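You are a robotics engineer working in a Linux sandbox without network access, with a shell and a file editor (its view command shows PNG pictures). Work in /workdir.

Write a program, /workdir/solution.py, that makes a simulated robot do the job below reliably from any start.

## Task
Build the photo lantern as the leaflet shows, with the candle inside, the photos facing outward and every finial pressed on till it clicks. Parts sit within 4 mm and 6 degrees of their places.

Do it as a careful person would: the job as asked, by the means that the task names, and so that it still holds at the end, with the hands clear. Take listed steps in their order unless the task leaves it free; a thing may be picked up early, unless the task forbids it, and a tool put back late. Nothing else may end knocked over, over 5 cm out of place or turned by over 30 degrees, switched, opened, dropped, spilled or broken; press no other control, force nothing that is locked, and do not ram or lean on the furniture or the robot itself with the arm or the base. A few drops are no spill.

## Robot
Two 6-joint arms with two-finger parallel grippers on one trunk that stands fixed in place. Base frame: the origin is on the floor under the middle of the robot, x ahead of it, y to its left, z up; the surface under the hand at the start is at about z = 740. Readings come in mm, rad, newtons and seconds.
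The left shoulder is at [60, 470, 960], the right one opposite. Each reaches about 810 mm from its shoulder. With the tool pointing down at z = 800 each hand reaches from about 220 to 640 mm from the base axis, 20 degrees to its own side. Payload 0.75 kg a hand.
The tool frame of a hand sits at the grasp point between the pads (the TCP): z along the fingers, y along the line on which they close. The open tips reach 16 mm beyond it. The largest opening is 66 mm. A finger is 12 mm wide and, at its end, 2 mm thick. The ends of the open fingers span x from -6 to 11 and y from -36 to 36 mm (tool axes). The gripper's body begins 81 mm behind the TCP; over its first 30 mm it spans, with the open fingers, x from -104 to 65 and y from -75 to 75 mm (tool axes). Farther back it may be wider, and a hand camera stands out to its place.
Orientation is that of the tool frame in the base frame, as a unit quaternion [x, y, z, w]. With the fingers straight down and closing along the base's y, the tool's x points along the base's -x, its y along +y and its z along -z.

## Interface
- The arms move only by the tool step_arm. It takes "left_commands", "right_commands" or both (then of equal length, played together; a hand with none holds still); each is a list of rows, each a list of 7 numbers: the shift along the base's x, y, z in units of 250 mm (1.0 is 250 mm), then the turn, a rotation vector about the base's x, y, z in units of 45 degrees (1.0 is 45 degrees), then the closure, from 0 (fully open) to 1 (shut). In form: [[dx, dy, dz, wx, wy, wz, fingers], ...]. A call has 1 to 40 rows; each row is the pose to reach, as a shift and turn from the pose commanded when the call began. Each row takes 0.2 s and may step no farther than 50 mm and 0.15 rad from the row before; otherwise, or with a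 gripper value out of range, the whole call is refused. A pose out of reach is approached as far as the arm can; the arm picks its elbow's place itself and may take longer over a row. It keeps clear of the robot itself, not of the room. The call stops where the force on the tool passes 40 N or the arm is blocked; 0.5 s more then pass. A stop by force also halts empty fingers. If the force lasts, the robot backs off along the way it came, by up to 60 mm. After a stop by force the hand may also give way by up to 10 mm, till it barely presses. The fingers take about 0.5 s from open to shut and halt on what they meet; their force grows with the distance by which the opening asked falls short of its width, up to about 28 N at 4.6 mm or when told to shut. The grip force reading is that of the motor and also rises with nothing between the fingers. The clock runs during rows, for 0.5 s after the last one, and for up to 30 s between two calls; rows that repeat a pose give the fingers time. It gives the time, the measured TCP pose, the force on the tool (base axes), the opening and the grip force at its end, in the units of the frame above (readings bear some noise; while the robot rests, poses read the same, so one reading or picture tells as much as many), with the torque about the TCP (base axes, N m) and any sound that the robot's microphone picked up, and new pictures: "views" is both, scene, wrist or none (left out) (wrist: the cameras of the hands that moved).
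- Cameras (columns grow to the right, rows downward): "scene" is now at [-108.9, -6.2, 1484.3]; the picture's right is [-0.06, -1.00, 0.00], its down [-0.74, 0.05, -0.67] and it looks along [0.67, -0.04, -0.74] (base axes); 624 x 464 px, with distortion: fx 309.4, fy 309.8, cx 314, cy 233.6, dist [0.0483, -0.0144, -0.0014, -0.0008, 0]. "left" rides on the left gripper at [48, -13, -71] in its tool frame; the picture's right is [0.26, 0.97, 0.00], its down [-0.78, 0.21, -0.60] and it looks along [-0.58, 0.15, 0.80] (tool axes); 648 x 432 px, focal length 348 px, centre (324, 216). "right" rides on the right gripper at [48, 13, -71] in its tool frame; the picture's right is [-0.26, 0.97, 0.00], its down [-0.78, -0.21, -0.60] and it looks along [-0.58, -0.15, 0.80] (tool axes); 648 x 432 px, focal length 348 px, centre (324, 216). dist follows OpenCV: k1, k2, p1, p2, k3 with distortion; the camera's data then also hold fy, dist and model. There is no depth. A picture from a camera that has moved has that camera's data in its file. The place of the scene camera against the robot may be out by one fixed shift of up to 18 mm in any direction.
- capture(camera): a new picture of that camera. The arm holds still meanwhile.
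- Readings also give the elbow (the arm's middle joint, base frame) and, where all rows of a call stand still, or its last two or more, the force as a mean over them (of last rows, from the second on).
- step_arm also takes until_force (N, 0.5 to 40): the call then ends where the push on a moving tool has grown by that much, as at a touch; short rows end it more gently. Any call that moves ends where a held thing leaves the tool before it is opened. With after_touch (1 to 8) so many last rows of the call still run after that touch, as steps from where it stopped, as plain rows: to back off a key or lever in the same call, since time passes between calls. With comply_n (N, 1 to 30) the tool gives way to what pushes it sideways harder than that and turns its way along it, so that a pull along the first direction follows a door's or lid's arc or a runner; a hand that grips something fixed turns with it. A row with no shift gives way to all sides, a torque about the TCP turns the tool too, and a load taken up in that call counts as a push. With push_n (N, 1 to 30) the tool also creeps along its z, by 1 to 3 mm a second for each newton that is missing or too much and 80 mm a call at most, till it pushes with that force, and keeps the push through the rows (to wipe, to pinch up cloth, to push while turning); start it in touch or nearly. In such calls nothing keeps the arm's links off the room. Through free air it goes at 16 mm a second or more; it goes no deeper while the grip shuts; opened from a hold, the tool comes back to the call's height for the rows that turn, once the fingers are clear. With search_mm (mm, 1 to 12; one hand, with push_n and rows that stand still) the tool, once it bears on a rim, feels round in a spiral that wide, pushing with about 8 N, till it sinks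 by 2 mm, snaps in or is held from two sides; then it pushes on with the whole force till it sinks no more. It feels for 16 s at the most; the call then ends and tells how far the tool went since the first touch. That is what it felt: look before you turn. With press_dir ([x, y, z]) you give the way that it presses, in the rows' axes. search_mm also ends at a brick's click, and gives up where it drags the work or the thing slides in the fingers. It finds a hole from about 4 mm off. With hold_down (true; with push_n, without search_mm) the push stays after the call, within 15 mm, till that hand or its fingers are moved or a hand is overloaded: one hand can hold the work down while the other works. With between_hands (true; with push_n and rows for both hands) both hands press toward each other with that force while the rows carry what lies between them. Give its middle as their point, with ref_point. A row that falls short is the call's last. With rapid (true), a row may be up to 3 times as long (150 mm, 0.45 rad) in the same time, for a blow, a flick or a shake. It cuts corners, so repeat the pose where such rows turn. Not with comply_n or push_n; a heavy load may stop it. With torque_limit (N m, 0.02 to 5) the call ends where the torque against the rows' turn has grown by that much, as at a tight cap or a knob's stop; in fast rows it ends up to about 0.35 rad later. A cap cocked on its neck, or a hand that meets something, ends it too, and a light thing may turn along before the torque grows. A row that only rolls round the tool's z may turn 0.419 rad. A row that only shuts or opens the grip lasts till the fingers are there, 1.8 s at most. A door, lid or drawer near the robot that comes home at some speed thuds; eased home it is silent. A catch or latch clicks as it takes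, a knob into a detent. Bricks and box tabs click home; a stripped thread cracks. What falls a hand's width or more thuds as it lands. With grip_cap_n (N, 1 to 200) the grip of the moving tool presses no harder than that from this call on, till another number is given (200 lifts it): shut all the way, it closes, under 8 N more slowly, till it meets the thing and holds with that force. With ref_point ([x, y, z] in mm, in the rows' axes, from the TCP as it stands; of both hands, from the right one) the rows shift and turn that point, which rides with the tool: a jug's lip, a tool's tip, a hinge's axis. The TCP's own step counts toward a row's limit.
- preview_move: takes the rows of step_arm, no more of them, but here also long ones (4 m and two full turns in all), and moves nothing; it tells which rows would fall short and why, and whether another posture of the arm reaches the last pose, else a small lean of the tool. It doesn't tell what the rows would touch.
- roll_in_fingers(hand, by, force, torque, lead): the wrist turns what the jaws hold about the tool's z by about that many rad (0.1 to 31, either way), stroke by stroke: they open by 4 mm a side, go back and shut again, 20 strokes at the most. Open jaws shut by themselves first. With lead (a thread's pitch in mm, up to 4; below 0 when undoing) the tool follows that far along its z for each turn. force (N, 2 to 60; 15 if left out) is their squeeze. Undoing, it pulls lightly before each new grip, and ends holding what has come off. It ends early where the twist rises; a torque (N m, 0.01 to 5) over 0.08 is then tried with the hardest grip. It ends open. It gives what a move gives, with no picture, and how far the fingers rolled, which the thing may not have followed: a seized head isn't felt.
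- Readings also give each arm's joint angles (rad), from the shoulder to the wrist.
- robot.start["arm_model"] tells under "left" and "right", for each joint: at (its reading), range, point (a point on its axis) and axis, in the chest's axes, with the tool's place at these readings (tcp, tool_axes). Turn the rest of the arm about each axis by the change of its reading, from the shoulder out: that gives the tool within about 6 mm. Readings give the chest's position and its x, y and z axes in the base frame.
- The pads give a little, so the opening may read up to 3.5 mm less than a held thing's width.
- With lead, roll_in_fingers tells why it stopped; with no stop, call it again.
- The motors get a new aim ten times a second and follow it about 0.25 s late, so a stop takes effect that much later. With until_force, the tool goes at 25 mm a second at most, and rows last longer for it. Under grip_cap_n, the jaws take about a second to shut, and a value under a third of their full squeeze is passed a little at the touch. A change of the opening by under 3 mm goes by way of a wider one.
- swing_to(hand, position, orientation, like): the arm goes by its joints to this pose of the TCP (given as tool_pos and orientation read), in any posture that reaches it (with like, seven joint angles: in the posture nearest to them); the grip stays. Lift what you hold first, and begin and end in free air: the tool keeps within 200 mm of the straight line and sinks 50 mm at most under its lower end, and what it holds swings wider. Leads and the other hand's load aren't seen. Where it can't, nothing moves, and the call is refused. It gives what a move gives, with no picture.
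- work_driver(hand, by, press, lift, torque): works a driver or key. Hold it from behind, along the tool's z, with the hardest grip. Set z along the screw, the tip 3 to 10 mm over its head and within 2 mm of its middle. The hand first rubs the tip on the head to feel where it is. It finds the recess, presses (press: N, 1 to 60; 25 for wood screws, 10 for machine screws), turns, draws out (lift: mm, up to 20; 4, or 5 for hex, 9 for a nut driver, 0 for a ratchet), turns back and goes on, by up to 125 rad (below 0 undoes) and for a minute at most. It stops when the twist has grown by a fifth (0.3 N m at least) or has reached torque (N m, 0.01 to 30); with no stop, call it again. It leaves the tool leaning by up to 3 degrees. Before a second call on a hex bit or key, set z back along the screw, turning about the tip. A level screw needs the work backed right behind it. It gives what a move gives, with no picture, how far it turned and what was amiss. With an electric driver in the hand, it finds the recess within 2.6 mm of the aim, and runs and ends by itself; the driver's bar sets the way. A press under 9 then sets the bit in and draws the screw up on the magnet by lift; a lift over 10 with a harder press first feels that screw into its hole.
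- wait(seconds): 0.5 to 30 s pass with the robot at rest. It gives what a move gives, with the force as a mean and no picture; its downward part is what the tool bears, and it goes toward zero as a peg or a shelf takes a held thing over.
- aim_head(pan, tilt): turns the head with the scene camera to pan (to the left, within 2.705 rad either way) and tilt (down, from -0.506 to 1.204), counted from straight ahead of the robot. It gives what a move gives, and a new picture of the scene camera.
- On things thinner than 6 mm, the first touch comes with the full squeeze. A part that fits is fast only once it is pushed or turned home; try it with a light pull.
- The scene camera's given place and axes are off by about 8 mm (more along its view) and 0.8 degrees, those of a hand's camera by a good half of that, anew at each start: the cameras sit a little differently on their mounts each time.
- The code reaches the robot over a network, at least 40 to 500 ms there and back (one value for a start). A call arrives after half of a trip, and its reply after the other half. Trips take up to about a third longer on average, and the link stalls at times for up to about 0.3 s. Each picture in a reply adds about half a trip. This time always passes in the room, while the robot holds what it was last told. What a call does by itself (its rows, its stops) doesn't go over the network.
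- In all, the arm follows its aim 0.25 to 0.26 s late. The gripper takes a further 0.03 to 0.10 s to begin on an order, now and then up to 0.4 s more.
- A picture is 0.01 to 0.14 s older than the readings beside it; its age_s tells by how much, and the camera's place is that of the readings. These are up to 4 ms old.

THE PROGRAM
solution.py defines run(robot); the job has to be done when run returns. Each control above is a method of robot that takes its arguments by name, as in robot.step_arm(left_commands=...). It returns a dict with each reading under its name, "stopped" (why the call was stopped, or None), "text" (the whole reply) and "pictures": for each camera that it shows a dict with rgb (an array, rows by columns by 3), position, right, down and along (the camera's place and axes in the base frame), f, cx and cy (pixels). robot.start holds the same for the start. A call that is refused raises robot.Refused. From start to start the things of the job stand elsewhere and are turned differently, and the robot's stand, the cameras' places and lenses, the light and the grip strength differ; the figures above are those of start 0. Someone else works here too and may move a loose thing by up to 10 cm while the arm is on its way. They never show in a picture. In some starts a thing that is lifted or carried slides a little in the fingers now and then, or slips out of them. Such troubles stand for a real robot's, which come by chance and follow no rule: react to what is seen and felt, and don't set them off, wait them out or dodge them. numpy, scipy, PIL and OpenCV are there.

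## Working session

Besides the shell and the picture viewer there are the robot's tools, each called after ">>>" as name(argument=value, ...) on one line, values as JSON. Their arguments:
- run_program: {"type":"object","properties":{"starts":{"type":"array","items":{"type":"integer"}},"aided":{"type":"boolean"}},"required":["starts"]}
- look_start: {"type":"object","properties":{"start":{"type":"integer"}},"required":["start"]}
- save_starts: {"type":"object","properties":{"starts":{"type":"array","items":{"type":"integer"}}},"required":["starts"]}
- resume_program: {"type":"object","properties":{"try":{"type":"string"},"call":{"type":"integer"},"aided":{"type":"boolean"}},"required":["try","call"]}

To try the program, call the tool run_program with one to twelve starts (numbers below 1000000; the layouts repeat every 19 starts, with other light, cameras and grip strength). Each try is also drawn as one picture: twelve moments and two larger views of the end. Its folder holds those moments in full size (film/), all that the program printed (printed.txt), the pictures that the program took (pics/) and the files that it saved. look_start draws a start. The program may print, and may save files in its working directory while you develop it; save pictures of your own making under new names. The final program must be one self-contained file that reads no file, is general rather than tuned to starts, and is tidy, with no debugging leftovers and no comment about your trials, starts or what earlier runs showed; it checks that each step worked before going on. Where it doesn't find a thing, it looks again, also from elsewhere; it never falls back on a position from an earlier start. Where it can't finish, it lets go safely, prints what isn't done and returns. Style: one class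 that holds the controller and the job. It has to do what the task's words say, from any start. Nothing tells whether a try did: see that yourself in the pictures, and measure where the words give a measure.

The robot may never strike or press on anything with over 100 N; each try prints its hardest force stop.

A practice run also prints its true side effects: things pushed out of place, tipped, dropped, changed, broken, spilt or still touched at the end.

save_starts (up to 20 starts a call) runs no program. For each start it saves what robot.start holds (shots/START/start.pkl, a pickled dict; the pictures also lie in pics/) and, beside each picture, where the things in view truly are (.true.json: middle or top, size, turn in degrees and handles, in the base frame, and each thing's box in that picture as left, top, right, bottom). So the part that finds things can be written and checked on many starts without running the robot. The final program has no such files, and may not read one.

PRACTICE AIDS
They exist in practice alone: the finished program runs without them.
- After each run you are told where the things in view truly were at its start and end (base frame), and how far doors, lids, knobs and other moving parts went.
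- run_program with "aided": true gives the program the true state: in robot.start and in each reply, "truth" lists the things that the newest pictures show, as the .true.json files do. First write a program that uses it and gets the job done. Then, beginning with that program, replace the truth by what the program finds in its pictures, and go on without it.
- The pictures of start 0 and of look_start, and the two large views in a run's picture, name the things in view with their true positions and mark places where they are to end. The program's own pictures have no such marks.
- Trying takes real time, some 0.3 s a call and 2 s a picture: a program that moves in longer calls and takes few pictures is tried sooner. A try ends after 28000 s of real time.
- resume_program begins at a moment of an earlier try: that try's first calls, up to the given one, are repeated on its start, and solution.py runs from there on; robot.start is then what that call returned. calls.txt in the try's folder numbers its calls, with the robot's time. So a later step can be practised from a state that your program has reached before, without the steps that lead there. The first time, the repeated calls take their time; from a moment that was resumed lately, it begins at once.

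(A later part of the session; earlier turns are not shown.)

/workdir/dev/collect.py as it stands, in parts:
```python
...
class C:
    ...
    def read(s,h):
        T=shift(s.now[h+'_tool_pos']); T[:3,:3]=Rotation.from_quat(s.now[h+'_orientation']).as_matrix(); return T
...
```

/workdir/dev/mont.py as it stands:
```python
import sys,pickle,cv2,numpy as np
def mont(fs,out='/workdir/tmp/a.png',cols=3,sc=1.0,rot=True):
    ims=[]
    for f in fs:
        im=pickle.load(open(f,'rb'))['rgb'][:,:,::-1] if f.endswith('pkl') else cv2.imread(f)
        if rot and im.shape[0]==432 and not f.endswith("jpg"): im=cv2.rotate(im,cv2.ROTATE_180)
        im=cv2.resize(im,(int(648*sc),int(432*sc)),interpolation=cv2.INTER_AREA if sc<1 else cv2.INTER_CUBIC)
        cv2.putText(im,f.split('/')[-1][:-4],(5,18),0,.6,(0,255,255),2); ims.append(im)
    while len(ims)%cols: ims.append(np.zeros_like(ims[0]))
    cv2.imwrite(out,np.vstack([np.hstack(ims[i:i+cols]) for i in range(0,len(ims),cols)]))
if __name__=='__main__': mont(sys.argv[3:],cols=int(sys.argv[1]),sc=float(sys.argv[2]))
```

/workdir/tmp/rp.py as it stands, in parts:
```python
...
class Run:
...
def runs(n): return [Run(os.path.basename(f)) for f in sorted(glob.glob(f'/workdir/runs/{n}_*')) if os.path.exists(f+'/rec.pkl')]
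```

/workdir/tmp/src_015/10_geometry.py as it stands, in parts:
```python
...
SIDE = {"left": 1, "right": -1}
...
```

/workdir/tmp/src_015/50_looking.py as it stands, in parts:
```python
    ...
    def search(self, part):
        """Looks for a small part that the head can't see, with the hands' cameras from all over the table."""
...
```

```bash
cd /workdir/runs && for s in 19 23 25; do echo == $s; awk '/STEP set_candle/{p=1} /STEP set_slide/{p=0} p' 015_start$s/trace.txt | cut -c1-200; done
```

```text
== 19
[213/52] STEP set_candle clock 517.1 real 461
[213/52] set_candle
[213/52] plan . candle . [367.   14.8 758.5] . 25.0 -> ('right', np.float64(2.41), 'tilt 5', array([ 0.8,  0.4,  2.1, -0. ,  0.6,  0.1]), array([ 1. ,  0.9,  1. , -0. ,  1.2, -0.1]))
[213/52] locate right candle
[214/52] travel left [ 300.  470. 1080.] -> [-0.6 -0.4 -1.4  0.1  0.3 -0.2] F [ 5.5 -0.6  3.5]
[215/52] set_fingers right 66.0 -> 66.2
[216/52] travel right [ 300.4 -209.8  852.5] -> [ 0.5 -1.4 -0.9 -0.2  0.1  0.5] F [ 1.  -0.2  2.9]
[217/53]    fit white share 1.00 n 119 [-0.9 -0.9 -0.1  0.  -0.1 -0. ] at [ 322.3 -190.6  739.9]
[217/53] find . candle 36 -> True
[217/53] plan . candle . [367.   14.8 758.5] . 25.0 -> ('right', np.float64(1.9), 'tilt 5', array([ 0.8,  0.4,  2. , -0. ,  0.6,  0.1]), array([ 1. ,  0.9,  1. , -0. ,  1.2, -0.1]))
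[217/53] plan . candle . [367.   14.8 758.5] . 25 -> ('right', np.float64(1.9), 'tilt 5', array([ 0.8,  0.4,  2. , -0. ,  0.6,  0.1]), array([ 1. ,  0.9,  1. , -0. ,  1.2, -0.1]))
[217/53] pick candle . 35
[217/53] take_hold candle .
[218/53] set_fingers right 57 -> 56.8
[219/53] travel right [ 323.5 -189.4  828.2] -> [ 1.   1.1  0.2  0.2 -0.1 -0. ] F [-6.  -4.9  1.4]
[220/54]    fit white share 1.00 n 153 [-0.4 -0.1  0.1  0.  -0.1 -0. ] at [ 322.  -190.7  740.1]
[220/54] find . candle 10 -> True
[221/54] glide right [ 323.1 -189.5  788.3] 14 -> [-1.4  0.2 -0.8  0.2  0.1  0.1] F [1.5 1.4 3.5]
[221/54] align right [ 323.1 -189.5  788.3] 1.8 0.020943951023931952 2 -> [-1.4  0.2 -0.8  0.2  0.1  0.1] F [1.5 1.4 3.5]
[223/54] set_fingers right 0 -> 39.6
[224/54] glide right [ 325.2 -189.   824.3] 10 -> [ 0.6  0.4  2.3  0.3 -0.3 -0.1] F [-1.5  0.6 -6.4]
[225/54] travel right [365.3  10.7 832.7] -> [ 0.5  0.1 -1.1 -0.2  0.1 -0.2] F [0.6 0.9 3.2]
[226/55]    fit white share 0.88 n 135 [-0.5 -0.   1.3  0.3 -0.  -0. ] at [363.3   7.6 785.5]
[226/55] see_held right . -> True
[226/55]    fit wood share 0.99 n 69 [ 0.3 -0.  -0.6 -0.2 -0.1 -0. ] at [367.3  14.8 739.4]
[226/55] find . base 6 -> True
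[227/55] glide right [369.2  18.4 818.7] 14 -> [ 0.4  1.   0.3 -0.2 -0.1 -0.2] F [ -9.  -14.7   0.6]
[227/55] align right [369.2  18.4 818.7] 3.5 0.017453292519943295 -> [ 0.4  1.   0.3 -0.2 -0.1 -0.2] F [ -9.  -14.7   0.6]
[228/56]    fit wood share 1.00 n 83 [-0.2 -0.2 -0.7 -0.2 -0.1 -0. ] at [367.1  14.6 739.3]
[228/56] find . base 6 -> True
[229/56] land right [ 8.2  0.5 47.3] [366.9  14.3 765.3] 0.012 -> [-0.4 -0.7  2. ] miss [-0.4 -0.7 -0.5]
[230/56] land right [ 8.2  0.5 47.3] [366.9  14.3 765.3] 0.012 -> [ 0.6 -1.1  0.9] miss [ 0.6 -1.1 -1.6]
[231/56] land right [ 8.2  0.5 47.3] [366.9  14.3 765.3] 0.012 -> [0.1 0.2 4.8] miss [0.1 0.2 2.3]
[232/56] descend right [ 8.2  0.5 47.3] 9.755311026406162 -> [ 0.8  0.3 -4.9] q3 0.93
[232/56] feel_for right [ 8.2  0.5 47.3] [366.9  14.3 762.8] . . 5.0 5 -> True
[233/56] glide right [369.1  19.4 804.1] 3 [0. 0. 0.] -> [-0.3 -0.5 -1.6 -0.  -0.2  0.2] F [-5.5 -8.5  5.1]
[233/56] push_home right [367.1  14.6 757.8] 0 -> 0.1181078052295561
[233/56] let_go right
[235/56] set_fingers right 54 -> 53.7
[236/56] glide right [369.   19.4 846.9] 14 -> [-0.1 -0.6  1.1 -0.  -0.   0.1] F [ 0.6  0.3 -5.6]
[237/57]    fit wood share 1.00 n 114 [-0.2  0.3 -0.9 -0.2 -0.1 -0. ] at [366.9  14.8 739.1]
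[237/57] find . base 6 -> True
[237/57]    fit white share 0.83 n 127 [-0.2  0.4 -1.2 -0.4  0.2  0. ] at [366.6  15.3 756.4]
[237/57] excess right candle -> -1.187659446075486
[237/57] STEP set_top clock 564.6 real 506
[237/57] set_top
[237/57] locate left base
[238/57] travel right [ 300. -470. 1080.] -> [-1.2 -0.2 -1.1  0.1 -0.1  0.1] F [6.5 0.5 3.4]
[239/57] set_fingers left 66.0 -> 66.1
[240/57] travel left [319.9  56.9 923.7] -> [ 0.1 -1.3 -0.6 -0.3  0.  -0.3] F [-4.4  9.9  0.1]
[241/58]    fit wood share 0.99 n 182 [ 0.4 -0.5  0.4 -0.   0.1  0. ] at [367.3  14.3 740.4]
[241/58] find . base 36 -> True
[241/58] plan . top . [367.3  14.3 864.5] . 40 -> ('left', np.float64(1.45), 'tilt 0', array([-0.5,  0.4,  2. ,  0. ,  0.6,  0.2]), array([-1. ,  0.8,  0.9,  0. ,  1.4,  0.4]))
[241/58] pick top . 35
[241/58] take_hold top .
[242/58] set_fingers left 56 -> 56.3
[243/58] travel left [376.1 287.  806. ] -> [-0.5  0.9 -1.6  0.1  0.3  0.3] F [ 0.4 -1.6  2.3]
[244/59]    fit wood share 0.99 n 146 [ 0.5  1.7 -0.1 -0.   0.  -0.6] at [374.7 290.4 739.9]
[244/59] find . top 10 -> True
[245/59] glide left [376.6 288.7 765.9] 14 -> [ 1.  -0.3  1.3 -0.2 -0.4  0.3] F [-1.4 -0.3  3.1]
[245/59] align left [376.6 288.7 765.9] 1.8 0.020943951023931952 2 -> [ 1.  -0.3  1.3 -0.2 -0.4  0.3] F [-1.4 -0.3  3.1]
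[247/59] set_fingers left 0 -> 37.4
[248/59] glide left [375.8 289.1 799.8] 10 -> [-0.3 -0.2  3.  -0.1 -0.1  0. ] F [-0.7  0.6 -6.9]
[249/59] travel left [367.5  12.6 919.2] -> [-1.  -0.3 -0.2  0.3  0.3 -0.2] F [-10.1  15.7  -3.4]
[250/60]    fit wood share 0.95 n 102 [ 0.3 -0.   0.   0.1  0.1  0.3] at [368.9  14.3 894.5]
[250/60] see_held left . -> True
[251/60] glide left [367.2  12.7 910.2] 14 -> [-1.5  0.6 -1.   0.1 -0.  -0.1] F [ 2.5 -1.7  1.9]
[251/60] align left [367.2  12.7 910.2] 3.5 0.007853981633974483 -> [-1.5  0.6 -1.   0.1 -0.  -0.1] F [ 2.5 -1.7  1.9]
[252/60] land left [ 1.5  0.3 24.8] [367.3  14.3 881.9] 0.012 -> [-0.2  0.8  2.1] miss [ 0.6  0.6 -0.4]
[253/60] descend left [ 1.5  0.3 24.8] 11.063425506124645 -> [ -0.9   0.6 -10.1] q3 0.86
[253/60] feel_for left [ 1.5  0.3 24.8] [367.3  14.3 879.4] . . 9 6 -> True
[254/60] glide left [368.5  12.3 888.1] 3 [0. 0. 0.] -> [-0.8  1.2 -0.2  0.3  0.2  0.3] F [ 5.3 -9.2  6.5]
[255/60] press 5.0 [-0.2  0.4 -0.3 -0.   0.  -0. ] F [-3.1  5.8  3.5]
[255/60] push_home left [367.5  14.3 864.9] 5 -> -1.1671924049643394
[255/60] let_go left
[257/60] set_fingers left 53 -> 53.5
[258/60] glide left [368.8  11.2 930.4] 14 -> [-0.8  0.9 -0.6  0.1 -0.1  0.4] F [ 1.1 -2.8 -4.5]
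[259/61]    fit wood share 0.00 n 0 [0. 0. 0. 0. 0. 0.] at [367.3  14.3 740. ]
[259/61] find . base 6 -> False
[259/61]    fit wood share 0.98 n 118 [ 0.8  0.3 -1.3 -0.  -0.1 -0.3] at [368.2  14.6 863.6]
[259/61] excess left top -> -1.3199795071793687
== 23
[237/54] STEP set_candle clock 651.4 real 560
[237/54] set_candle
[237/54] plan . candle . [338.1  15.6 758.5] . 25.0 -> ('left', np.float64(1.54), 'tilt 5', array([-0.5,  1. ,  0.9,  0. ,  1.2,  0.1]), array([-1. ,  0.7,  1.3,  0. ,  1. , -0.1]))
[237/54] locate left candle
[238/54] set_fingers left 66.0 -> 65.4
[239/54] travel left [560.7 218.3 852.8] -> [-2.1  0.1 -2.5  0.1  0.5 -0.4] F [ 1.4 -1.8  3. ]
[240/55]    fit white share 0.99 n 118 [-0.1 -0.2 -1.7  0.  -0.1 -0. ] at [586.7 207.3 738.3]
[240/55] find . candle 36 -> True
[240/55] plan . candle . [338.1  15.6 758.5] . 25.0 -> ('left', np.float64(1.04), 'tilt 5', array([-0.5,  1. ,  0.9,  0. ,  1.2,  0.1]), array([-1. ,  0.7,  1.3,  0. ,  1. , -0.1]))
[240/55] plan . candle . [338.1  15.6 758.5] . 25 -> ('left', np.float64(1.04), 'tilt 5', array([-0.5,  1. ,  0.9,  0. ,  1.2,  0.1]), array([-1. ,  0.7,  1.3,  0. ,  1. , -0.1]))
[240/55] pick candle . 35
[240/55] take_hold candle .
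[241/55] set_fingers left 57 -> 56.6
[242/55] travel left [588.1 206.4 828.2] -> [ 1.7  0.9  0.5 -0.1  0.  -0.2] F [-17.2   7.6   0.2]
[243/56]    fit white share 0.98 n 144 [-0.4  0.4 -1.4  0.  -0.1  0. ] at [586.3 207.6 738.6]
[243/56] find . candle 10 -> True
[244/56] glide left [587.7 206.8 786.8] 14 -> [ 1.1  1.3 -0.4  0.  -0.   0.1] F [-0.8 -0.7  2.8]
[244/56] align left [587.7 206.8 786.8] 1.8 0.020943951023931952 2 -> [ 1.1  1.3 -0.4  0.  -0.   0.1] F [-0.8 -0.7  2.8]
[246/56] set_fingers left 0 -> 39.3
[247/56] glide left [588.8 204.3 826. ] 10 -> [ 0.1  0.3  0.9 -0.1 -0.5 -0. ] F [ 8.9 -4.  -4.7]
[249/56] travel left [335.7  18.9 835.9] -> [ 1.6  2.8 -0.7  0.1  0.   0.4] F [ 1.7 -2.5  2.6]
[250/57]    fit white share 0.91 n 142 [ 0.4 -0.2  0.3 -0.  -0.5  0.1] at [332.1  19.  784.3]
[250/57] see_held left . -> True
[250/57]    fit wood share 1.00 n 74 [ 0.1 -0.1  0.2 -0.   0.  -0. ] at [338.2  15.6 740.2]
[250/57] find . base 6 -> True
[251/57] glide left [340.4  12.6 823.8] 14 -> [-0.6 -1.1 -0.6  0.1  0.1  0.3] F [-7.2  8.6  1.2]
[251/57] align left [340.4  12.6 823.8] 3.5 0.017453292519943295 -> [-0.6 -1.1 -0.6  0.1  0.1  0.3] F [-7.2  8.6  1.2]
[252/58]    fit wood share 1.00 n 88 [-0.1  0.2  0.1 -0.1  0.1  0. ] at [338.1  15.8 740.1]
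[252/58] find . base 6 -> True
[253/58] land left [ 8.3  0.2 51.5] [337.9  16.2 766.1] 0.012 -> [-1.3  1.8  2.1] miss [-1.3  1.7 -0.4]
[254/58] land left [ 8.3  0.2 51.5] [337.9  16.2 766.1] 0.012 -> [-1.4 -0.6  1.4] miss [-1.4 -0.6 -1.1]
[255/58] land left [ 8.3  0.2 51.5] [337.9  16.2 766.1] 0.012 -> [2.2 0.5 3.3] miss [2.2 0.5 0.8]
[256/58] land left [ 8.3  0.2 51.5] [337.9  16.2 766.1] 0.012 -> [2.3 0.3 3.2] miss [2.3 0.3 0.7]
[257/58] land left [ 8.3  0.2 51.5] [337.9  16.2 766.1] 0.012 -> [-0.9  0.2  2.5] miss [-0.9  0.2  0. ]
[258/58] descend left [ 8.3  0.2 51.5] 7.506541244981463 -> [-0.4  0.1 -4.8] q3 1.26
[258/58] feel_for left [ 8.3  0.2 51.5] [337.9  16.2 763.6] . . 5.0 5 -> True
[259/58] glide left [340.5  13.  809.1] 3 [0. 0. 0.] -> [ 0.2  2.  -0.9  0.4  0.1  0.5] F [ 2.4 -5.5  5.1]
[259/58] push_home left [338.1  15.8 758.6] 0 -> -0.5789697063052017
[259/58] let_go left
[261/58] set_fingers left 54 -> 54.1
[262/58] glide left [340.9  10.8 848.5] 14 -> [-0.2  0.3  1.2 -0.  -0.1  0.1] F [ 1.4 -1.3 -5.3]
[263/59]    fit wood share 0.99 n 116 [ 0.3 -0.2  0.2 -0.   0.   0. ] at [338.4  15.6 740.2]
[263/59] find . base 6 -> True
[263/59]    fit white share 0.83 n 110 [-0.3 -1.  -1.1 -0.  -0.   0.1] at [338.1  14.6 757.6]
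[263/59] excess left candle -> -1.104126932153008
[263/59] STEP set_top clock 709.7 real 619
[263/59] set_top
[263/59] locate left base
[264/59] set_fingers left 66.0 -> 65.9
[265/59] travel left [317.5  16.7 900.1] -> [-1.4 -0.2 -0.9  0.2  0.2  0.1] F [-7.4 15.1 -0.5]
[266/60]    fit wood share 1.00 n 174 [-0.2 -0.1  0.2 -0.1  0.1 -0. ] at [338.2  15.5 740.2]
[266/60] find . base 36 -> True
[266/60] plan . top . [338.2  15.5 864.5] . 40 -> ('left', np.float64(1.19), 'tilt 0', array([-0.2,  0.3,  2.4,  0. ,  0.4, -0.2]), array([-1. ,  0.7,  1.1,  0. ,  1.3, -0.1]))
[266/60] pick top . 35
[266/60] take_hold top .
[267/60] set_fingers left 56 -> 56.1
[269/60] travel left [320.5 425.4 806. ] -> [ 0.9 -1.1  0.2  0.2  0.   0. ] F [ 0.3 -0.6  3. ]
[270/61]    fit wood share 1.00 n 139 [ 1.1  0.3 -0.2  0.1  0.2  0.5] at [319.2 425.5 739.8]
[270/61] find . top 10 -> True
[271/61] glide left [321.8 425.6 765.8] 14 -> [ 0.6  1.  -0.4 -0.  -0.1 -0.1] F [-5.   2.3  3.1]
[271/61] align left [321.8 425.6 765.8] 1.8 0.020943951023931952 2 -> [ 0.6  1.  -0.4 -0.  -0.1 -0.1] F [-5.   2.3  3.1]
[273/61] set_fingers left 0 -> 37.4
[274/61] glide left [322.  424.4 801.4] 10 -> [-0.7  0.5  1.7  0.  -0.1  0.2] F [ 1.6  1.7 -8.5]
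[275/61] travel left [339.7  13.4 920.7] -> [-1.1 -0.4  1.3  0.3  0.2  0.1] F [-8.7 14.5 -3.1]
[276/62]    fit wood share 0.99 n 92 [ 0.2 -0.3  0.   0.1 -0.1 -0. ] at [339.5  15.4 893.1]
[276/62] see_held left . -> True
[277/62] glide left [339.5  13.8 911.7] 14 -> [-0.8  0.9 -0.6 -0.1  0.1  0. ] F [ 1.7 -1.9  2.9]
[277/62] align left [339.5  13.8 911.7] 3.5 0.007853981633974483 -> [-0.8  0.9 -0.6 -0.1  0.1  0. ] F [ 1.7 -1.9  2.9]
[278/62] land left [ 2.3 -0.  26.5] [338.2  15.5 881.7] 0.012 -> [0.3 0.5 1.9] miss [ 0.3 -0.5 -0.6]
[279/62] descend left [ 2.3 -0.  26.5] 10.896308232849947 -> [ 1.   0.5 -8.3] q3 1.01
[279/62] feel_for left [ 2.3 -0.  26.5] [338.2  15.5 879.2] . . 9 6 -> True
[280/62] glide left [338.9  12.6 889.6] 3 [0. 0. 0.] -> [ 0.3 -0.  -1.   0.1 -0.  -0. ] F [-4.8  8.7  1.8]
[281/62] press 5.0 [ 0.1  0.7 -0.5 -0.1 -0.2 -0. ] F [-3.8  6.9  6.2]
[281/62] push_home left [338.3  15.7 864.7] 5 -> -1.0234155599437145
[281/62] let_go left
[283/62] set_fingers left 53 -> 53.3
[284/62] glide left [338.8  12.5 930.7] 14 -> [ 0.4 -1.   1.8 -0.1 -0.2 -0. ] F [ 0.2 -1.1 -5.9]
[285/63]    fit wood share 0.00 n 0 [0. 0. 0. 0. 0. 0.] at [338.2  15.5 740. ]
[285/63] find . base 6 -> False
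[285/63]    fit wood share 0.99 n 116 [ 0.2 -0.5 -0.4 -0.1 -0.   0. ] at [338.5  15.2 864.3]
[285/63] excess left top -> -0.41380456900458285
== 25
[250/56] STEP set_candle clock 571.4 real 522
[250/56] set_candle
[250/56] plan . candle . [362.2  23.  758.5] . 25.0 -> ('left', np.float64(1.55), 'tilt 0', array([-0.8,  0.4,  2.1,  0. ,  0.7, -0. ]), array([-1. ,  0.8,  1.1,  0. ,  1.2, -0.3]))
[250/56] locate left candle
[251/56] set_fingers left 66.0 -> 65.6
[252/56] travel left [288.5 222.8 850.3] -> [ 0.3  0.4  0.5 -0.1 -0.  -0.2] F [ 4.1 -5.6 -2.7]
[253/57]    fit white share 0.31 n 33 [ 1.1  0.1  0.7 -0.  -0.  -0. ] at [329.9 242.2 740.7]
[253/57] find . candle 36 -> False
[253/57]    fit white share 0.87 n 76 [-0.7 -0.1  1.1  0.  -0.   0. ] at [360.1 243.9 741.1]
[253/57] find . candle 110 -> True
[253/57] plan . candle . [362.2  23.  758.5] . 25.0 -> ('left', np.float64(0.98), 'tilt 0', array([-0.7,  0.4,  2. ,  0. ,  0.7,  0.1]), array([-1. ,  0.8,  1.1,  0. ,  1.2, -0.3]))
[253/57] plan . candle . [362.2  23.  758.5] . 25 -> ('left', np.float64(0.98), 'tilt 0', array([-0.7,  0.4,  2. ,  0. ,  0.7,  0.1]), array([-1. ,  0.8,  1.1,  0. ,  1.2, -0.3]))
[253/57] pick candle . 35
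[253/57] take_hold candle .
[254/57] set_fingers left 57 -> 56.6
[255/57] travel left [361.8 242.2 828. ] -> [ 1.7 -0.7 -0.   0.1  0.2  0.5] F [-6.5  4.1  1.1]
[256/58]    fit white share 0.96 n 133 [ 0.4 -0.2 -0.9 -0.  -0.1  0. ] at [360.5 243.7 739.1]
[256/58] find . candle 10 -> True
[257/58] glide left [362.1 241.9 787.1] 14 -> [-1.1  1.  -1.   0.1  0.  -0.2] F [ 0.7 -1.4  4. ]
[257/58] align left [362.1 241.9 787.1] 1.8 0.020943951023931952 2 -> [-1.1  1.  -1.   0.1  0.  -0.2] F [ 0.7 -1.4  4. ]
[259/58] set_fingers left 0 -> 39.7
[260/58] glide left [364.1 240.3 823.4] 10 -> [-0.6  0.5  0.6 -0.  -0.   0. ] F [-0.2 -1.  -6.4]
[261/58] travel left [360.   24.9 832.7] -> [ 0.6  0.3  0.1 -0.1  0.  -0.3] F [-1.4  2.6  1.2]
[262/59]    fit white share 0.98 n 135 [ 0.3 -0.4  0.1 -0.3 -0.4 -0.1] at [355.8  27.8 783.1]
[262/59] see_held left . -> True
[262/59]    fit wood share 1.00 n 97 [-0.3 -0.1 -0.5  0.   0.  -0. ] at [362.   22.9 739.5]
[262/59] find . base 6 -> True
[263/59] glide left [365.8  19.8 820. ] 14 -> [-0.9 -1.4 -0.2 -0.3 -0.   0.5] F [-8.5 11.8  0.8]
[263/59] align left [365.8  19.8 820. ] 3.5 0.017453292519943295 -> [-0.9 -1.4 -0.2 -0.3 -0.   0.5] F [-8.5 11.8  0.8]
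[264/60]    fit wood share 1.00 n 104 [-0.  -0.  -0.3  0.  -0.1  0. ] at [362.   22.9 739.7]
[264/60] find . base 6 -> True
[265/60] land left [ 4.8 -0.1 49.1] [361.6  23.1 765.7] 0.012 -> [0.8 0.2 3. ] miss [0.8 0.2 0.5]
[266/60] land left [ 4.8 -0.1 49.1] [361.6  23.1 765.7] 0.012 -> [0.5 2.4 2.3] miss [ 0.5  2.4 -0.2]
[267/60] land left [ 4.8 -0.1 49.1] [361.6  23.1 765.7] 0.012 -> [-0.1 -0.4  3.5] miss [-0.1 -0.4  1. ]
[268/60] descend left [ 4.8 -0.1 49.1] 8.476685073453496 -> [ 0.6  0.7 -5.3] q3 1.03
[268/60] feel_for left [ 4.8 -0.1 49.1] [361.6  23.1 763.2] . . 5.0 5 -> True
[269/60] glide left [366.7  19.2 805.7] 3 [0. 0. 0.] -> [-0.3  0.3 -0.9 -0.  -0.1  0.4] F [-3.2  4.6  3.1]
[269/60] push_home left [361.9  22.9 758.2] 0 -> -0.6208854382418849
[269/60] let_go left
[271/60] set_fingers left 54 -> 53.6
[272/60] glide left [366.1  18.7 846.6] 14 -> [-0.4  0.4  0.1 -0.1 -0.1  0. ] F [-0.5  0.3 -4.7]
[273/61]    fit wood share 1.00 n 127 [-0.   0.2 -0.2 -0.  -0.  -0.1] at [361.9  23.1 739.8]
[273/61] find . base 6 -> True
[273/61]    fit white share 0.81 n 112 [ 0.2  0.4 -1.3 -0.2 -0.2  0. ] at [362.1  23.5 757. ]
[273/61] excess left candle -> -1.3418650256463707
[273/61] STEP set_top clock 610.9 real 559
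[273/61] set_top
[273/61] locate left base
[274/61] set_fingers left 66.0 -> 65.6
[275/61] travel left [316.8  59.3 925.2] -> [-1.9 -0.6 -0.4  0.  -0.1  0.1] F [  7.2 -11.4  -1.5]
[276/62]    fit wood share 0.98 n 186 [ 0.3  0.1 -0.1 -0.  -0.1  0. ] at [362.2  23.2 739.9]
[276/62] find . base 36 -> True
[276/62] plan . top . [362.2  23.2 864.5] . 40 -> ('left', np.float64(1.27), 'tilt 0', array([-0.2,  0.4,  2.1,  0. ,  0.6,  0.4]), array([-1. ,  0.7,  1. ,  0. ,  1.4, -0. ]))
[276/62] pick top . 35
[276/62] take_hold top .
[277/62] set_fingers left 56 -> 55.6
[278/62] travel left [400.5 417.  806. ] -> [ 1.4  0.4  0.3  0.1 -0.1  0.5] F [-0.6 -0.7  2.8]
[279/63]    fit wood share 1.00 n 155 [ 1.9  8.4 -0.2  0.1 -0.1  0.7] at [400.2 426.6 739.8]
[279/63] find . top 10 -> True
[280/63] glide left [402.4 425.3 765.8] 14 -> [ 0.7  0.4 -0.5 -0.1  0.3  0.2] F [ 2.  -0.3  3.3]
[280/63] align left [402.4 425.3 765.8] 1.8 0.020943951023931952 2 -> [ 0.7  0.4 -0.5 -0.1  0.3  0.2] F [ 2.  -0.3  3.3]
[282/63] set_fingers left 0 -> 37.5
[283/63] glide left [401.5 425.  801.3] 10 -> [ 3.4 -0.1  3.5  0.1 -0.6 -0.3] F [-0.8 -0.2 -6.9]
[284/63] travel left [363.3  21.6 920.3] -> [ 0.5 -2.6  0.9  0.1 -0.1 -0.7] F [-9.  15.4 -2.2]
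[285/64]    fit wood share 0.10 n 12 [ 0.7 -0.8 -1.1  0.  -0.1 -0.1] at [362.2  25.  891.9]
[285/64] see_held left . -> False
[286/64] glide left [363.3  21.6 911.3] 14 -> [ 0.   0.7 -1.8  0.1 -0.2  0. ] F [-1.3  2.8  0.3]
[286/64] align left [363.3  21.6 911.3] 3.5 0.007853981633974483 -> [ 0.   0.7 -1.8  0.1 -0.2  0. ] F [-1.3  2.8  0.3]
[287/64] land left [ 2.   0.  26.5] [362.2  23.2 881.4] 0.012 -> [-1.   3.3  4. ] miss [ 3.3 -0.8  1.5]
[288/64] land left [ 2.   0.  26.5] [362.2  23.2 881.4] 0.012 -> [0.3 1.8 3.3] miss [ 1.4 -1.2  0.8]
[289/64] descend left [ 2.   0.  26.5] 12.273211452454916 -> [-2.3  4.2 -3. ] q3 0.92
[290/64] descend left [ 2.   0.  26.5] 9 -> [-3.6  5.7 -4.6] q3 0.91
[290/64] feel_for left [ 2.   0.  26.5] [362.2  23.2 878.9] . . 9 6 -> True
[291/64] glide left [367.2  16.  889.3] 3 [0. 0. 0.] -> [ -2.    2.1 -11.2   0.6   0.7   0.2] F [ 1.5 -3.4 14.8]
[292/64] press 5.0 [ -1.5   1.8 -11.1   0.7   0.7   0.1] F [-0.1 -0.8 15.9]
[292/64] push_home left [362.   23.3 864.4] 5 -> 9.612775591784498
[292/64] let_go left
[294/64] set_fingers left 53 -> 52.4
[295/64] glide left [367.7  14.1 940.6] 14 -> [-0.1  0.1 -4.1  0.3  0.2 -0. ] F [-2.3  3.6 -5.3]
[296/65]    fit wood share 0.00 n 0 [0. 0. 0. 0. 0. 0.] at [362.2  23.2 740. ]
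[296/65] find . base 6 -> False
[296/65]    fit wood share 0.36 n 46 [ 0.3  0.3  5.8  0.7 -0.2  0.5] at [362.3  23.5 870.1]
[296/65] excess left top -> None
```

```bash
cd /workdir/runs && python3 ../dev/mont.py 3 0.8 015_start20/v060.jpg 015_start20/v061.jpg 015_start33/v015.jpg 015_start25/v063.jpg 015_start25/v064.jpg 015_start25/v065.jpg
```

```text
(no output)
```

View /workdir/tmp/a.png

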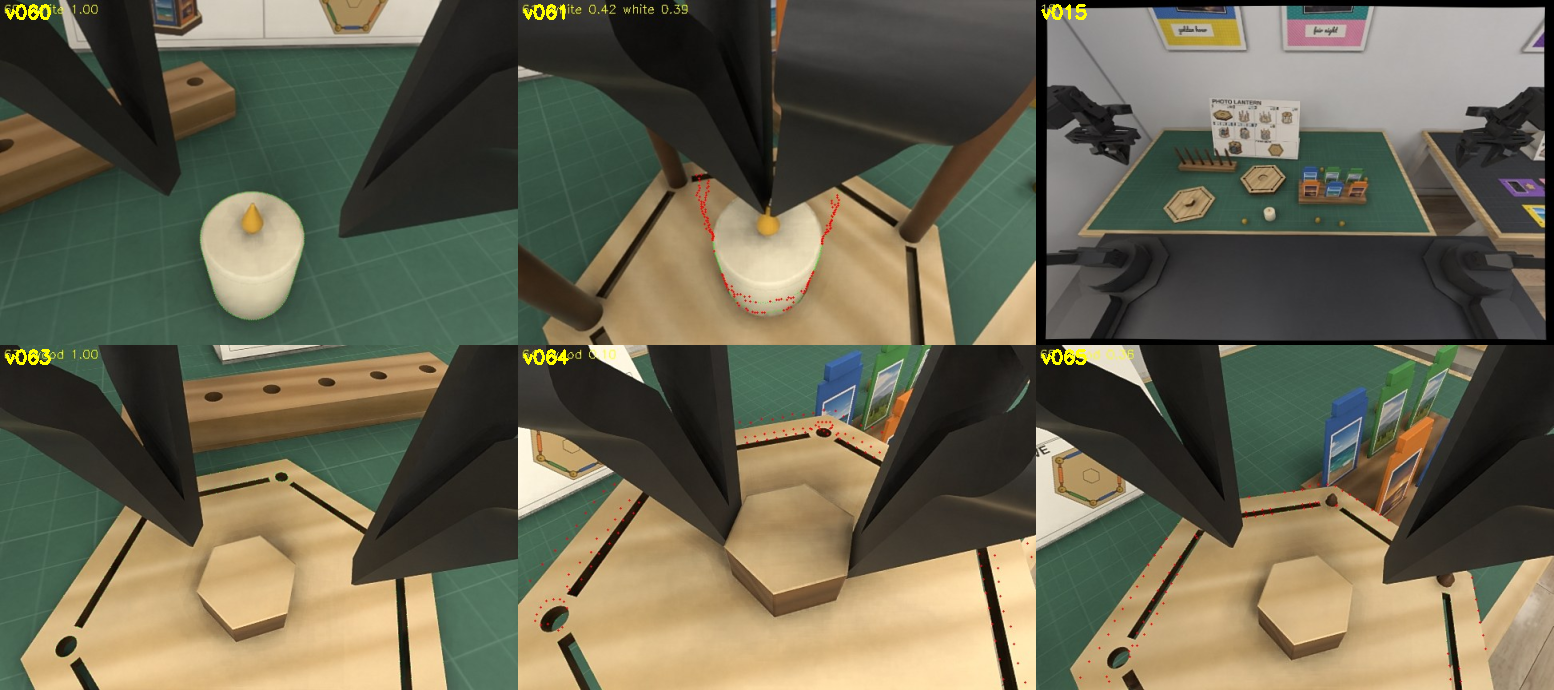

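```bash
cd /workdir && cat > tmp/t2.py <<'E'
exec(open('/workdir/tmp/rp.py').read())
R=Run('015_start20')
for i in range(268,276):
    r=R.rec[i]; o=r['o']
    print(i,r['name'],r['stack'][-4:], len(r['k'].get('left_commands',[])), o.get('left_tool_pos'), o.get('left_opening'), o.get('left_gripper_force'), o.get('left_contact_force'), [ (t['centre']) for t in o.get('truth',[]) if 'candle' in t['name']])
print(R.rec[275]['o']['text'][:600])
R=Run('015_start25')
for i in range(280,286):
    r=R.rec[i]; o=r['o']
    print(i,r['name'],r['stack'][-4:], len(r['k'].get('left_commands',[])), o.get('left_tool_pos'), o.get('left_opening'), o.get('left_gripper_force'), o.get('left_contact_force'), [ (t['name'],t['centre']) for t in o.get('truth',[]) if 'top' in t['name']])
R=Run('015_start33')
for i in range(41,46):
    r=R.rec[i]; o=r['o']
    print(i,r['name'],r['stack'][-4:], len(r['k'].get('left_commands',[])), o.get('left_tool_pos'), o.get('left_opening'), o.get('left_gripper_force'), o.get('left_contact_force'), [ (t['name'],t['centre']) for t in o.get('truth',[]) if 'candle' in t['name']])
E
python3 tmp/t2.py | cut -c1-260
for f in runs/015_*/trace.txt; do echo -n "${f:14:2} "; grep -B1 see_held $f | grep ' fit ' | python3 -c "
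import sys,re,numpy as np
for l in sys.stdin:
    m=re.search(r'fit (\w+) share ([\d.]+) n \d+ \[(.*?)\]',l); v=np.array(m[3].split(),float)
    print(m[1][:2]+('%.0f/%.0f'%(np.linalg.norm(v[:3]),np.linalg.norm(v[3:])))+('' if float(m[2])>.6 else '?'),end=' ')
print()"; done
```

```text
268 step_arm ['glide', '_drive', 'drive', 'command'] 7 [467.2, 271.0, 788.7] 57.3 0.0 [0.9, -1.2, 4.0] [[465.0, 274.0, 774.0]]
269 step_arm ['pick', 'take_hold', 'relax', 'command'] 2 [467.2, 271.4, 788.2] 57.3 0.0 [-2.2, 2.7, -0.5] [[465.0, 274.0, 774.0]]
270 step_arm ['pick', 'take_hold', 'set_fingers', 'command'] 2 [467.0, 272.1, 788.4] 39.2 27.1 [-4.8, 1.8, -0.9] [[465.0, 274.0, 774.0]]
271 step_arm ['glide', '_drive', 'drive', 'command'] 8 [466.2, 272.7, 821.1] 2.8 26.8 [2.6, -1.5, -0.9] [[462.0, 276.0, 775.0]]
272 step_arm ['travel', '_drive', 'drive', 'command'] 25 [363.3, 9.5, 842.2] 1.5 27.1 [4.3, -5.2, 8.2] [[363.0, 13.0, 793.0]]
273 capture ['set_candle', 'sink_in', 'bring', 'snap'] 0 None None None None [[363.0, 13.0, 793.0]]
274 step_arm ['_recover', 'recover', 'relax', 'command'] 2 [363.8, 9.7, 842.1] 1.5 27.2 [2.7, -5.3, 1.2] [[363.0, 13.0, 793.0]]
275 step_arm ['travel', '_drive', 'drive', 'command'] 27 [409.1, 116.8, 973.4] 0.1 20.1 [-9.0, 9.5, -3.5] [[516.0, -10.0, 776.0]]
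clock: 672.3
left_tool_pos: [409.1, 116.8, 973.4]
left_orientation: [0.369, 0.929, 0.002, 0.04]
left_contact_force: [-9.0, 9.5, -3.5]
left_moment: [0.24, -0.03, 0.03]
left_opening: 0.1
left_gripper_force: 20.1
left_joint angles: [0.806, 0.45, 0.0, 1.225, -0.037, 1.395, 0.054]
left_elbow: [183.8, 336.3, 1204.0]
right_tool_pos: [295.9, -472.1, 1078.2]
right_orientation: [-0.006, 1.0, -0.009, 0.001]
right_contact_force: [0.1, -0.8, -0.9]
right_moment: [0.04, -0.02, 0.01]
right_opening: 65.7
right_gripper_force: 0.0
right_joint angles: [0.005, -0.407, 0.0, 1.915, -0.017, 1.632, -0.009]
right_elbow
280 step_arm ['pick', 'take_hold', 'relax', 'command'] 2 [409.2, 417.7, 766.8] 55.6 0.0 [0.4, -1.4, 1.2] [('lantern top', [408.0, 422.0, 753.0])]
281 step_arm ['pick', 'take_hold', 'set_fingers', 'command'] 2 [409.3, 418.1, 766.8] 37.5 23.2 [0.4, 0.3, 1.7] [('lantern top', [407.0, 421.0, 753.0])]
282 step_arm ['glide', '_drive', 'drive', 'command'] 8 [406.1, 418.7, 798.1] 37.5 22.9 [-0.8, -0.2, -6.9] [('lantern top', [404.0, 422.0, 784.0])]
283 step_arm ['travel', '_drive', 'drive', 'command'] 27 [365.1, 11.4, 918.8] 37.5 23.0 [-9.0, 15.4, -2.2] [('lantern top', [367.0, 22.0, 902.0])]
284 capture ['_attempt', 'attempt', 'set_top', 'snap'] 0 None None None None [('lantern top', [367.0, 22.0, 902.0])]
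285 step_arm ['glide', '_drive', 'drive', 'command'] 5 [365.5, 8.1, 912.5] 37.5 23.1 [-1.3, 2.8, 0.3] [('lantern top', [367.0, 19.0, 896.0])]
41 step_arm ['pick', 'take_hold', 'relax', 'command'] 2 [298.3, 97.4, 790.5] 57.2 0.0 [-2.2, 2.8, -0.1] [('battery candle', [299.0, 100.0, 774.0])]
42 step_arm ['pick', 'take_hold', 'set_fingers', 'command'] 2 [299.0, 96.9, 790.9] 39.7 24.0 [-0.3, 0.4, 0.3] [('battery candle', [299.0, 99.0, 774.0])]
43 step_arm ['glide', '_drive', 'drive', 'command'] 7 [297.9, 96.7, 820.3] 2.9 24.1 [1.9, 0.4, -5.0] [('battery candle', [298.0, 100.0, 774.0])]
44 step_arm ['travel', '_drive', 'drive', 'command'] 28 [297.9, 98.7, 839.4] 0.2 18.6 [-1.8, 3.4, 2.8] [('battery candle', [297.0, 100.0, 774.0])]
45 step_arm ['_recover', 'recover', 'relax', 'command'] 2 [297.3, 98.0, 838.1] 0.2 19.2 [-1.7, 3.7, 2.1] [('battery candle', [297.0, 100.0, 774.0])]
19 br2/1 br2/1 br2/1 br2/1 br2/1 br1/1 wh1/0 wo0/0 bl6/1 or5/1 or5/2 
20 br3/0 br1/1 br2/2 br3/1 br2/1 br2/1 wh2/1? 
21 br2/0 br1/1 br2/1 br2/1 br1/0 br2/1 wh1/1 wo1/0 bl5/2 or1/0 gr1/1 bl4/1 or2/1 gr2/0 go2/1 go0/0 go0/0 
22 br3/0 br3/1 br6/3 br2/1 br3/2 br0/1 br2/1 wh1/0 wo1/0 bl3/2 or3/1 or2/1 gr2/1 bl4/2 or4/2 or1/0 gr0/0 go1/0 go0/0 go0/1 
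23 br2/0 br3/0 br2/1 br2/1 br1/1 br1/0 wh1/1 wo0/0 bl1/1 or2/1 or2/1 or3/2 
24 br1/1 br2/1 br2/1 br2/1 br2/1 br2/1 wh1/1 wo0/0 bl2/1 or2/0 gr1/1 
25 br2/0 br2/1 br2/1 br1/1 br1/2 br2/1 wh1/1 wo2/0? bl2/1 bl3/1 bl2/1 
26 br3/1 br2/2 br2/1 br2/0 br1/0 br1/1 wh1/1 wo0/1 bl2/1 or2/0 gr3/1 gr2/1 gr1/0 bl4/1 bl1/0 bl5/2 or2/0 
27 br3/0 br2/2 br3/1 br1/1 br1/1 br2/1 wh1/1 wo0/0 bl3/1 or5/2 gr1/1 bl1/1 or2/1 
28 br2/0 br3/0 br1/0 br2/1 br1/1 br2/1 wh1/1 wo0/0 bl2/1 or3/1 gr2/1 bl4/2 or2/1 
31 br2/1 br2/1 br1/1 br1/1 br1/1 br1/1 wh1/0 wo0/0 bl1/1 or2/1 gr1/1 bl2/1 or2/1 gr1/1 
33 
```

```bash
cd /workdir && cat > tmp/t3.py <<'E'
exec(open('/workdir/tmp/rp.py').read())
# unexplained moves: things whose truth changed between two consecutive replies that list them, far from either tool
for R in runs(sys.argv[1]):
    known={}; msgs=[]
    for i,r in enumerate([dict(o=R.d['start'],name='start',stack=[])]+R.rec):
        T={}
        for t in r['o'].get('truth',[]): T.setdefault(t['name'],[]).append(np.array(t['centre']))
        tools=[np.array(r['o'][h+'_tool_pos']) for h in SIDE if h+'_tool_pos' in r['o']]
        for n,cs in T.items():
            K=known.setdefault(n,[])
            for c in cs:
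                if not K: K.append((c,i)); continue
                d=[np.linalg.norm(c-k[0]) for k in K]; j=int(np.argmin(d))
                if d[j]>6 and abs(c[2]-K[j][0][2])<2 and c[2]<800 and (len(K)==1 or 'finial' in n) and i>3:
                    msgs.append(f"{K[j][1]}-{i}:{n} {K[j][0][:2]}->{c[:2]} {[s for s in r['stack'] if s.startswith(('set_','put_','slide_','turn_','loc','learn','take','lower','thread','recover'))]}")
                if len(cs)==1 and len(K)==1 and 'finial' not in n or d[j]<=6: K[j]=(c,i)
                else: K.append((c,i))
    print(R.name); print('\n'.join('   '+m for m in msgs if not ('base' in m.split('[')[0] or 'candle' in m and ('turn_' in m or 'set_slide' in m))))
R=Run('015_start25'); print(R.d['start']['truth'][:30:3])
E
python3 tmp/t3.py 015 | cut -c1-200; cat runs/015_start25/printed.txt | cut -c1-300 | head
```

```text
015_start19
   358-358:gold finial [ 312. -328.]->[ 385. -551.] ['set_slide', 'thread_slide']
   369-370:gold finial [ 312. -328.]->[ 297. -361.] ['recover']
015_start20

015_start21
   83-612:gold finial [355. -68.]->[ 539. -208.] ['recover']
   83-612:gold finial [355. -68.]->[ 277. -160.] ['recover']
015_start22
   532-532:gold finial [512. 153.]->[ 576. -147.] ['recover']
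   535-535:gold finial [ 576. -147.]->[ 285. -299.] ['set_slide', 'locate']
   535-535:gold finial [ 285. -299.]->[ 307. -496.] ['set_slide', 'locate']
015_start23
   360-361:gold finial [ 593. -163.]->[399. 238.] ['recover']
015_start24
   477-477:gold finial [ 654. -218.]->[ 567. -314.] ['recover']
   477-477:gold finial [ 654. -218.]->[420. -78.] ['recover']
015_start25
   251-252:battery candle [315. 216.]->[367. 240.] ['set_candle', 'locate']
015_start26
   472-472:gold finial [ 380. -552.]->[471. 428.] ['set_slide', 'thread_slide']
   529-529:gold finial [ 380. -552.]->[ 358. -260.] ['set_slide', 'locate']
015_start27
   519-519:gold finial [ 338. -154.]->[ 408. -226.] ['recover']
015_start28
   274-275:battery candle [ 469. -565.]->[ 470. -626.] ['set_candle', 'take_hold']
   549-549:gold finial [ 338. -341.]->[ 338. -441.] ['recover']
   602-602:gold finial [ 356. -138.]->[ 311. -138.] ['set_slide', 'turn_lantern', 'take_hold']
015_start31
   598-599:battery candle [376.  13.]->[375. -15.] ['recover']
   600-600:gold finial [432. 151.]->[ 295. -396.] ['recover']
   603-603:gold finial [ 295. -396.]->[ 324. -292.] ['set_slide', 'turn_lantern', 'take_hold']
015_start33

[{'name': 'lantern base', 'centre': [505.0, 38.0, 752.0], 'size': [200.0, 173.0, 24.0], 'yaw': -119.0, 'tilt': 0, 'foot_top_z': [740.0, 763.0]}, {'name': 'lantern pillar', 'centre': [553.0, 364.0, 813
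Trying again: the top is not where it was
Trying again: the top is not where it was
[326/71] Traceback (most recent call last):
  File "solution.py", line 1252, in bring
    raise RuntimeError(f"the {plate.name} is not where it was")
RuntimeError: the top is not where it was

[326/71] end real 695 s, clock 732.1
```

```bash
cd /workdir/runs && for s in 19 22 23 24 26 27 28 31; do echo == $s; grep -B3 TROUBLE 015_start$s/trace.txt | head -9 | cut -c1-150; done
```

```text
== 19
[343/76] glide right [304.7  41.9 976.9] 5 [0. 0. 0.] -> [-0.6  0.4  0.5  0.1 -0.3 -0.2] F [ -5.9 -13.5  -3.3]
[344/76] glide right [304.7  41.9 897.9] 8 [0. 0. 0.] -> [-0.5 -0.1 -0.8  0.   0.  -0.4] F [0.5 1.7 3.3]
[345/77]    fit wood share 1.00 n 39 [ 0.9 -1.   3.2  0.1 -0.1  0.4] at [371.8  15.2 741.4]
[345/77] TROUBLE RuntimeError('the base is not where it was')
--
[363/81] glide right [304.5  41.2 979.8] 5 [0. 0. 0.] -> [-0.5  0.2  0.1 -0.2  0.3  0.1] F [ -6.4 -15.2  -3. ]
[364/81] glide right [304.5  41.2 900.8] 8 [0. 0. 0.] -> [-0.2  0.2 -0.7 -0.2  0.4 -0.2] F [0.6 0.1 3.6]
[365/82]    fit wood share 1.00 n 38 [ 1.3 -0.8  2.6  0.  -0.2 -0.1] at [371.9  15.2 741.1]
[365/82] TROUBLE RuntimeError('the base is not where it was')
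== 22
[528/103] find . top 12 -> False
[528/103]    fit wood share 0.25 n 29 [-12.9  15.3  -0.8   0.   -0.    5.7] at [349.7  27.4 863.7]
[528/103] find . top 30 -> False
[528/103] TROUBLE RuntimeError('the lantern is not where it was turned to')
--
[546/107] find . top 6 -> False
[546/107]    fit wood share 0.27 n 27 [ 9.1 19.4 -0.3  0.  -0.1  5.5] at [371.7  31.4 864.2]
[546/107] find . top 30 -> False
[546/107] TROUBLE RuntimeError('the top is not where it was')
== 23
[354/75] glide right [271.7  36.1 980.2] 5 [0. 0. 0.] -> [-0.1  0.6  0.3 -0.2  0.2 -0.1] F [ -6.1 -13.   -3.6]
[355/75] glide right [271.7  36.1 901.2] 8 [0. 0. 0.] -> [ 1.1 -0.3  0.5  0.   0.4 -0.6] F [-0.3 -2.   1.7]
[356/76]    fit wood share 1.00 n 37 [ 0.4  0.1  1.7 -0.1  0.2  0.2] at [340.2  16.7 741. ]
[356/76] TROUBLE RuntimeError('the base is not where it was')
--
[365/78] find . top 6 -> False
[365/78]    fit wood share 0.04 n 6 [ -6.3 -10.7  -0.2   0.    0.   -9.5] at [333.4   5.9 864.3]
[365/78] find . top 30 -> False
[365/78] TROUBLE RuntimeError('the top is not where it was')
== 24
[474/95]    fit wood share 0.78 n 69 [ 0.6  0.  -0.3 -0.   0.1  4.5] at [428.9  80.1 864.2]
[474/95] find . top 12 -> True
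[474/95] plan . slide 4 . [363.2 107.2 756.8] . 125.7 -> None
[474/95] TROUBLE RuntimeError("the slide 4 can't be brought to its place")
--
[477/96] plan . slide 4 . [363.2 107.2 756.8] . 125.7 -> None
[477/96] locate right slide rack
[478/96] set_fingers right 66.0 -> 66.1
[478/96] TROUBLE RuntimeError('the slide rack is not where it was')
== 26
[457/89] glide right [299.5  49.5 980.5] 5 [0. 0. 0.] -> [-0.8 -0.8  1.7 -0.2 -0.2  0.2] F [ -7.3 -15.2  -4.3]
[458/89] glide right [299.5  49.5 901.5] 8 [0. 0. 0.] -> [-0.  -0.3 -0.9 -0.4 -0.   0.1] F [0.8 1.4 3.1]
[459/90]    fit wood share 1.00 n 36 [ 1.7  0.1 -0.1  0.   0.  -0. ] at [368.3  25.6 738.7]
[459/90] TROUBLE RuntimeError('the base is not where it was')
--
[477/94] glide right [300.   48.9 980.5] 5 [0. 0. 0.] -> [ 0.2  0.3  0.1 -0.  -0.1 -0. ] F [ -6.  -14.6  -3.9]
[478/94] glide right [300.   48.9 901.5] 8 [0. 0. 0.] -> [-0.4 -1.7 -1.9 -0.3  0.1 -0.3] F [1.1 2.7 3.8]
[479/95]    fit wood share 1.00 n 39 [ 0.9  0.4  0.5  0.1 -0.  -0.1] at [367.9  25.9 739.3]
[479/95] TROUBLE RuntimeError('the base is not where it was')
== 27
[515/103] travel left [375.1  16.8 930.5] -> [-1.2 -0.6  0.2  0.1  0.3  0.4] F [-10.1  14.1  -1.9]
[516/104]    fit wood share 0.95 n 56 [-0.5 -0.2 -0.7 -0.1  0.1 -0.2] at [372.9  18.5 863.8]
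[516/104] find . top 10 -> False
[516/104] TROUBLE RuntimeError('the top is not where it was')
--
[521/105] travel left [375.1  16.8 930.5] -> [ 0.4 -0.7 -0.8  0.1 -0.  -0.6] F [-8.4 14.  -1.7]
[522/106]    fit wood share 0.93 n 57 [-0.7 -0.1 -0.8 -0.1  0.1 -0.2] at [372.7  18.6 863.7]
[522/106] find . top 10 -> False
[522/106] TROUBLE RuntimeError('the top is not where it was')
== 28
[275/58] travel right [ 471.3 -562.7  828.2] -> [-2.3  0.3 -1.8 -0.   0.6  0.1] F [-3.4  0.8  2.6]
[276/59]    fit white share 0.21 n 27 [ 0.1 -0.3  0.3  0.   0.  -0. ] at [ 461.8 -563.   740.3]
[276/59] find . candle 10 -> False
[276/59] TROUBLE RuntimeError('the candle is not where it was')
--
[545/107] travel left [387.9  19.2 930.5] -> [-1.6  1.1  2.9  0.   0.1  0.3] F [ 6.9 -8.8  2.5]
[546/108]    fit wood share 0.97 n 59 [ 0.3  0.7 -0.6 -0.1  0.1  0.1] at [386.5  21.8 863.9]
[546/108] find . top 10 -> False
[546/108] TROUBLE RuntimeError('the top is not where it was')
== 31
[1/0] travel left [ 300.  470. 1080.] -> [-0.7  0.   2.2 -0.1 -0.2 -0. ] F [ 6.  -1.   2.9]
[2/0] travel right [ 300. -470. 1080.] -> [ 0.1 -0.6  2.   0.1 -0.2 -0.2] F [7.3 2.2 2.3]
[4/2] survey -> [('base', 'wood', [465.0, 11.0]), ('top', 'wood', [350.0, 409.0]), ('candle', 'white', [633.0, -36.0]), ('leaflet', 'white', [723.0, 3
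[4/2] TROUBLE RuntimeError('not found: slide rack, slide 1, slide 2, slide 3, slide 4, slide 5, slide 6')
[5/3] survey -> [('base', 'wood', [465.0, 11.0]), ('top', 'wood', [350.0, 409.0]), ('candle', 'white', [633.0, -36.0]), ('leaflet', 'white', [723.0, 3
[6/4] survey -> [('base', 'wood', [465.0, 11.0]), ('top', 'wood', [350.0, 409.0]), ('candle', 'white', [633.0, -36.0]), ('leaflet', 'white', [723.0, 3
[6/4] TROUBLE RuntimeError('not found: slide rack, slide 1, slide 2, slide 3, slide 4, slide 5, slide 6')
--
[592/115] glide right [308.4  39.5 981.7] 5 [0. 0. 0.] -> [-0.1  0.1  0.8  0.1 -0.   0.4] F [ -5.6 -12.9  -4.6]
```

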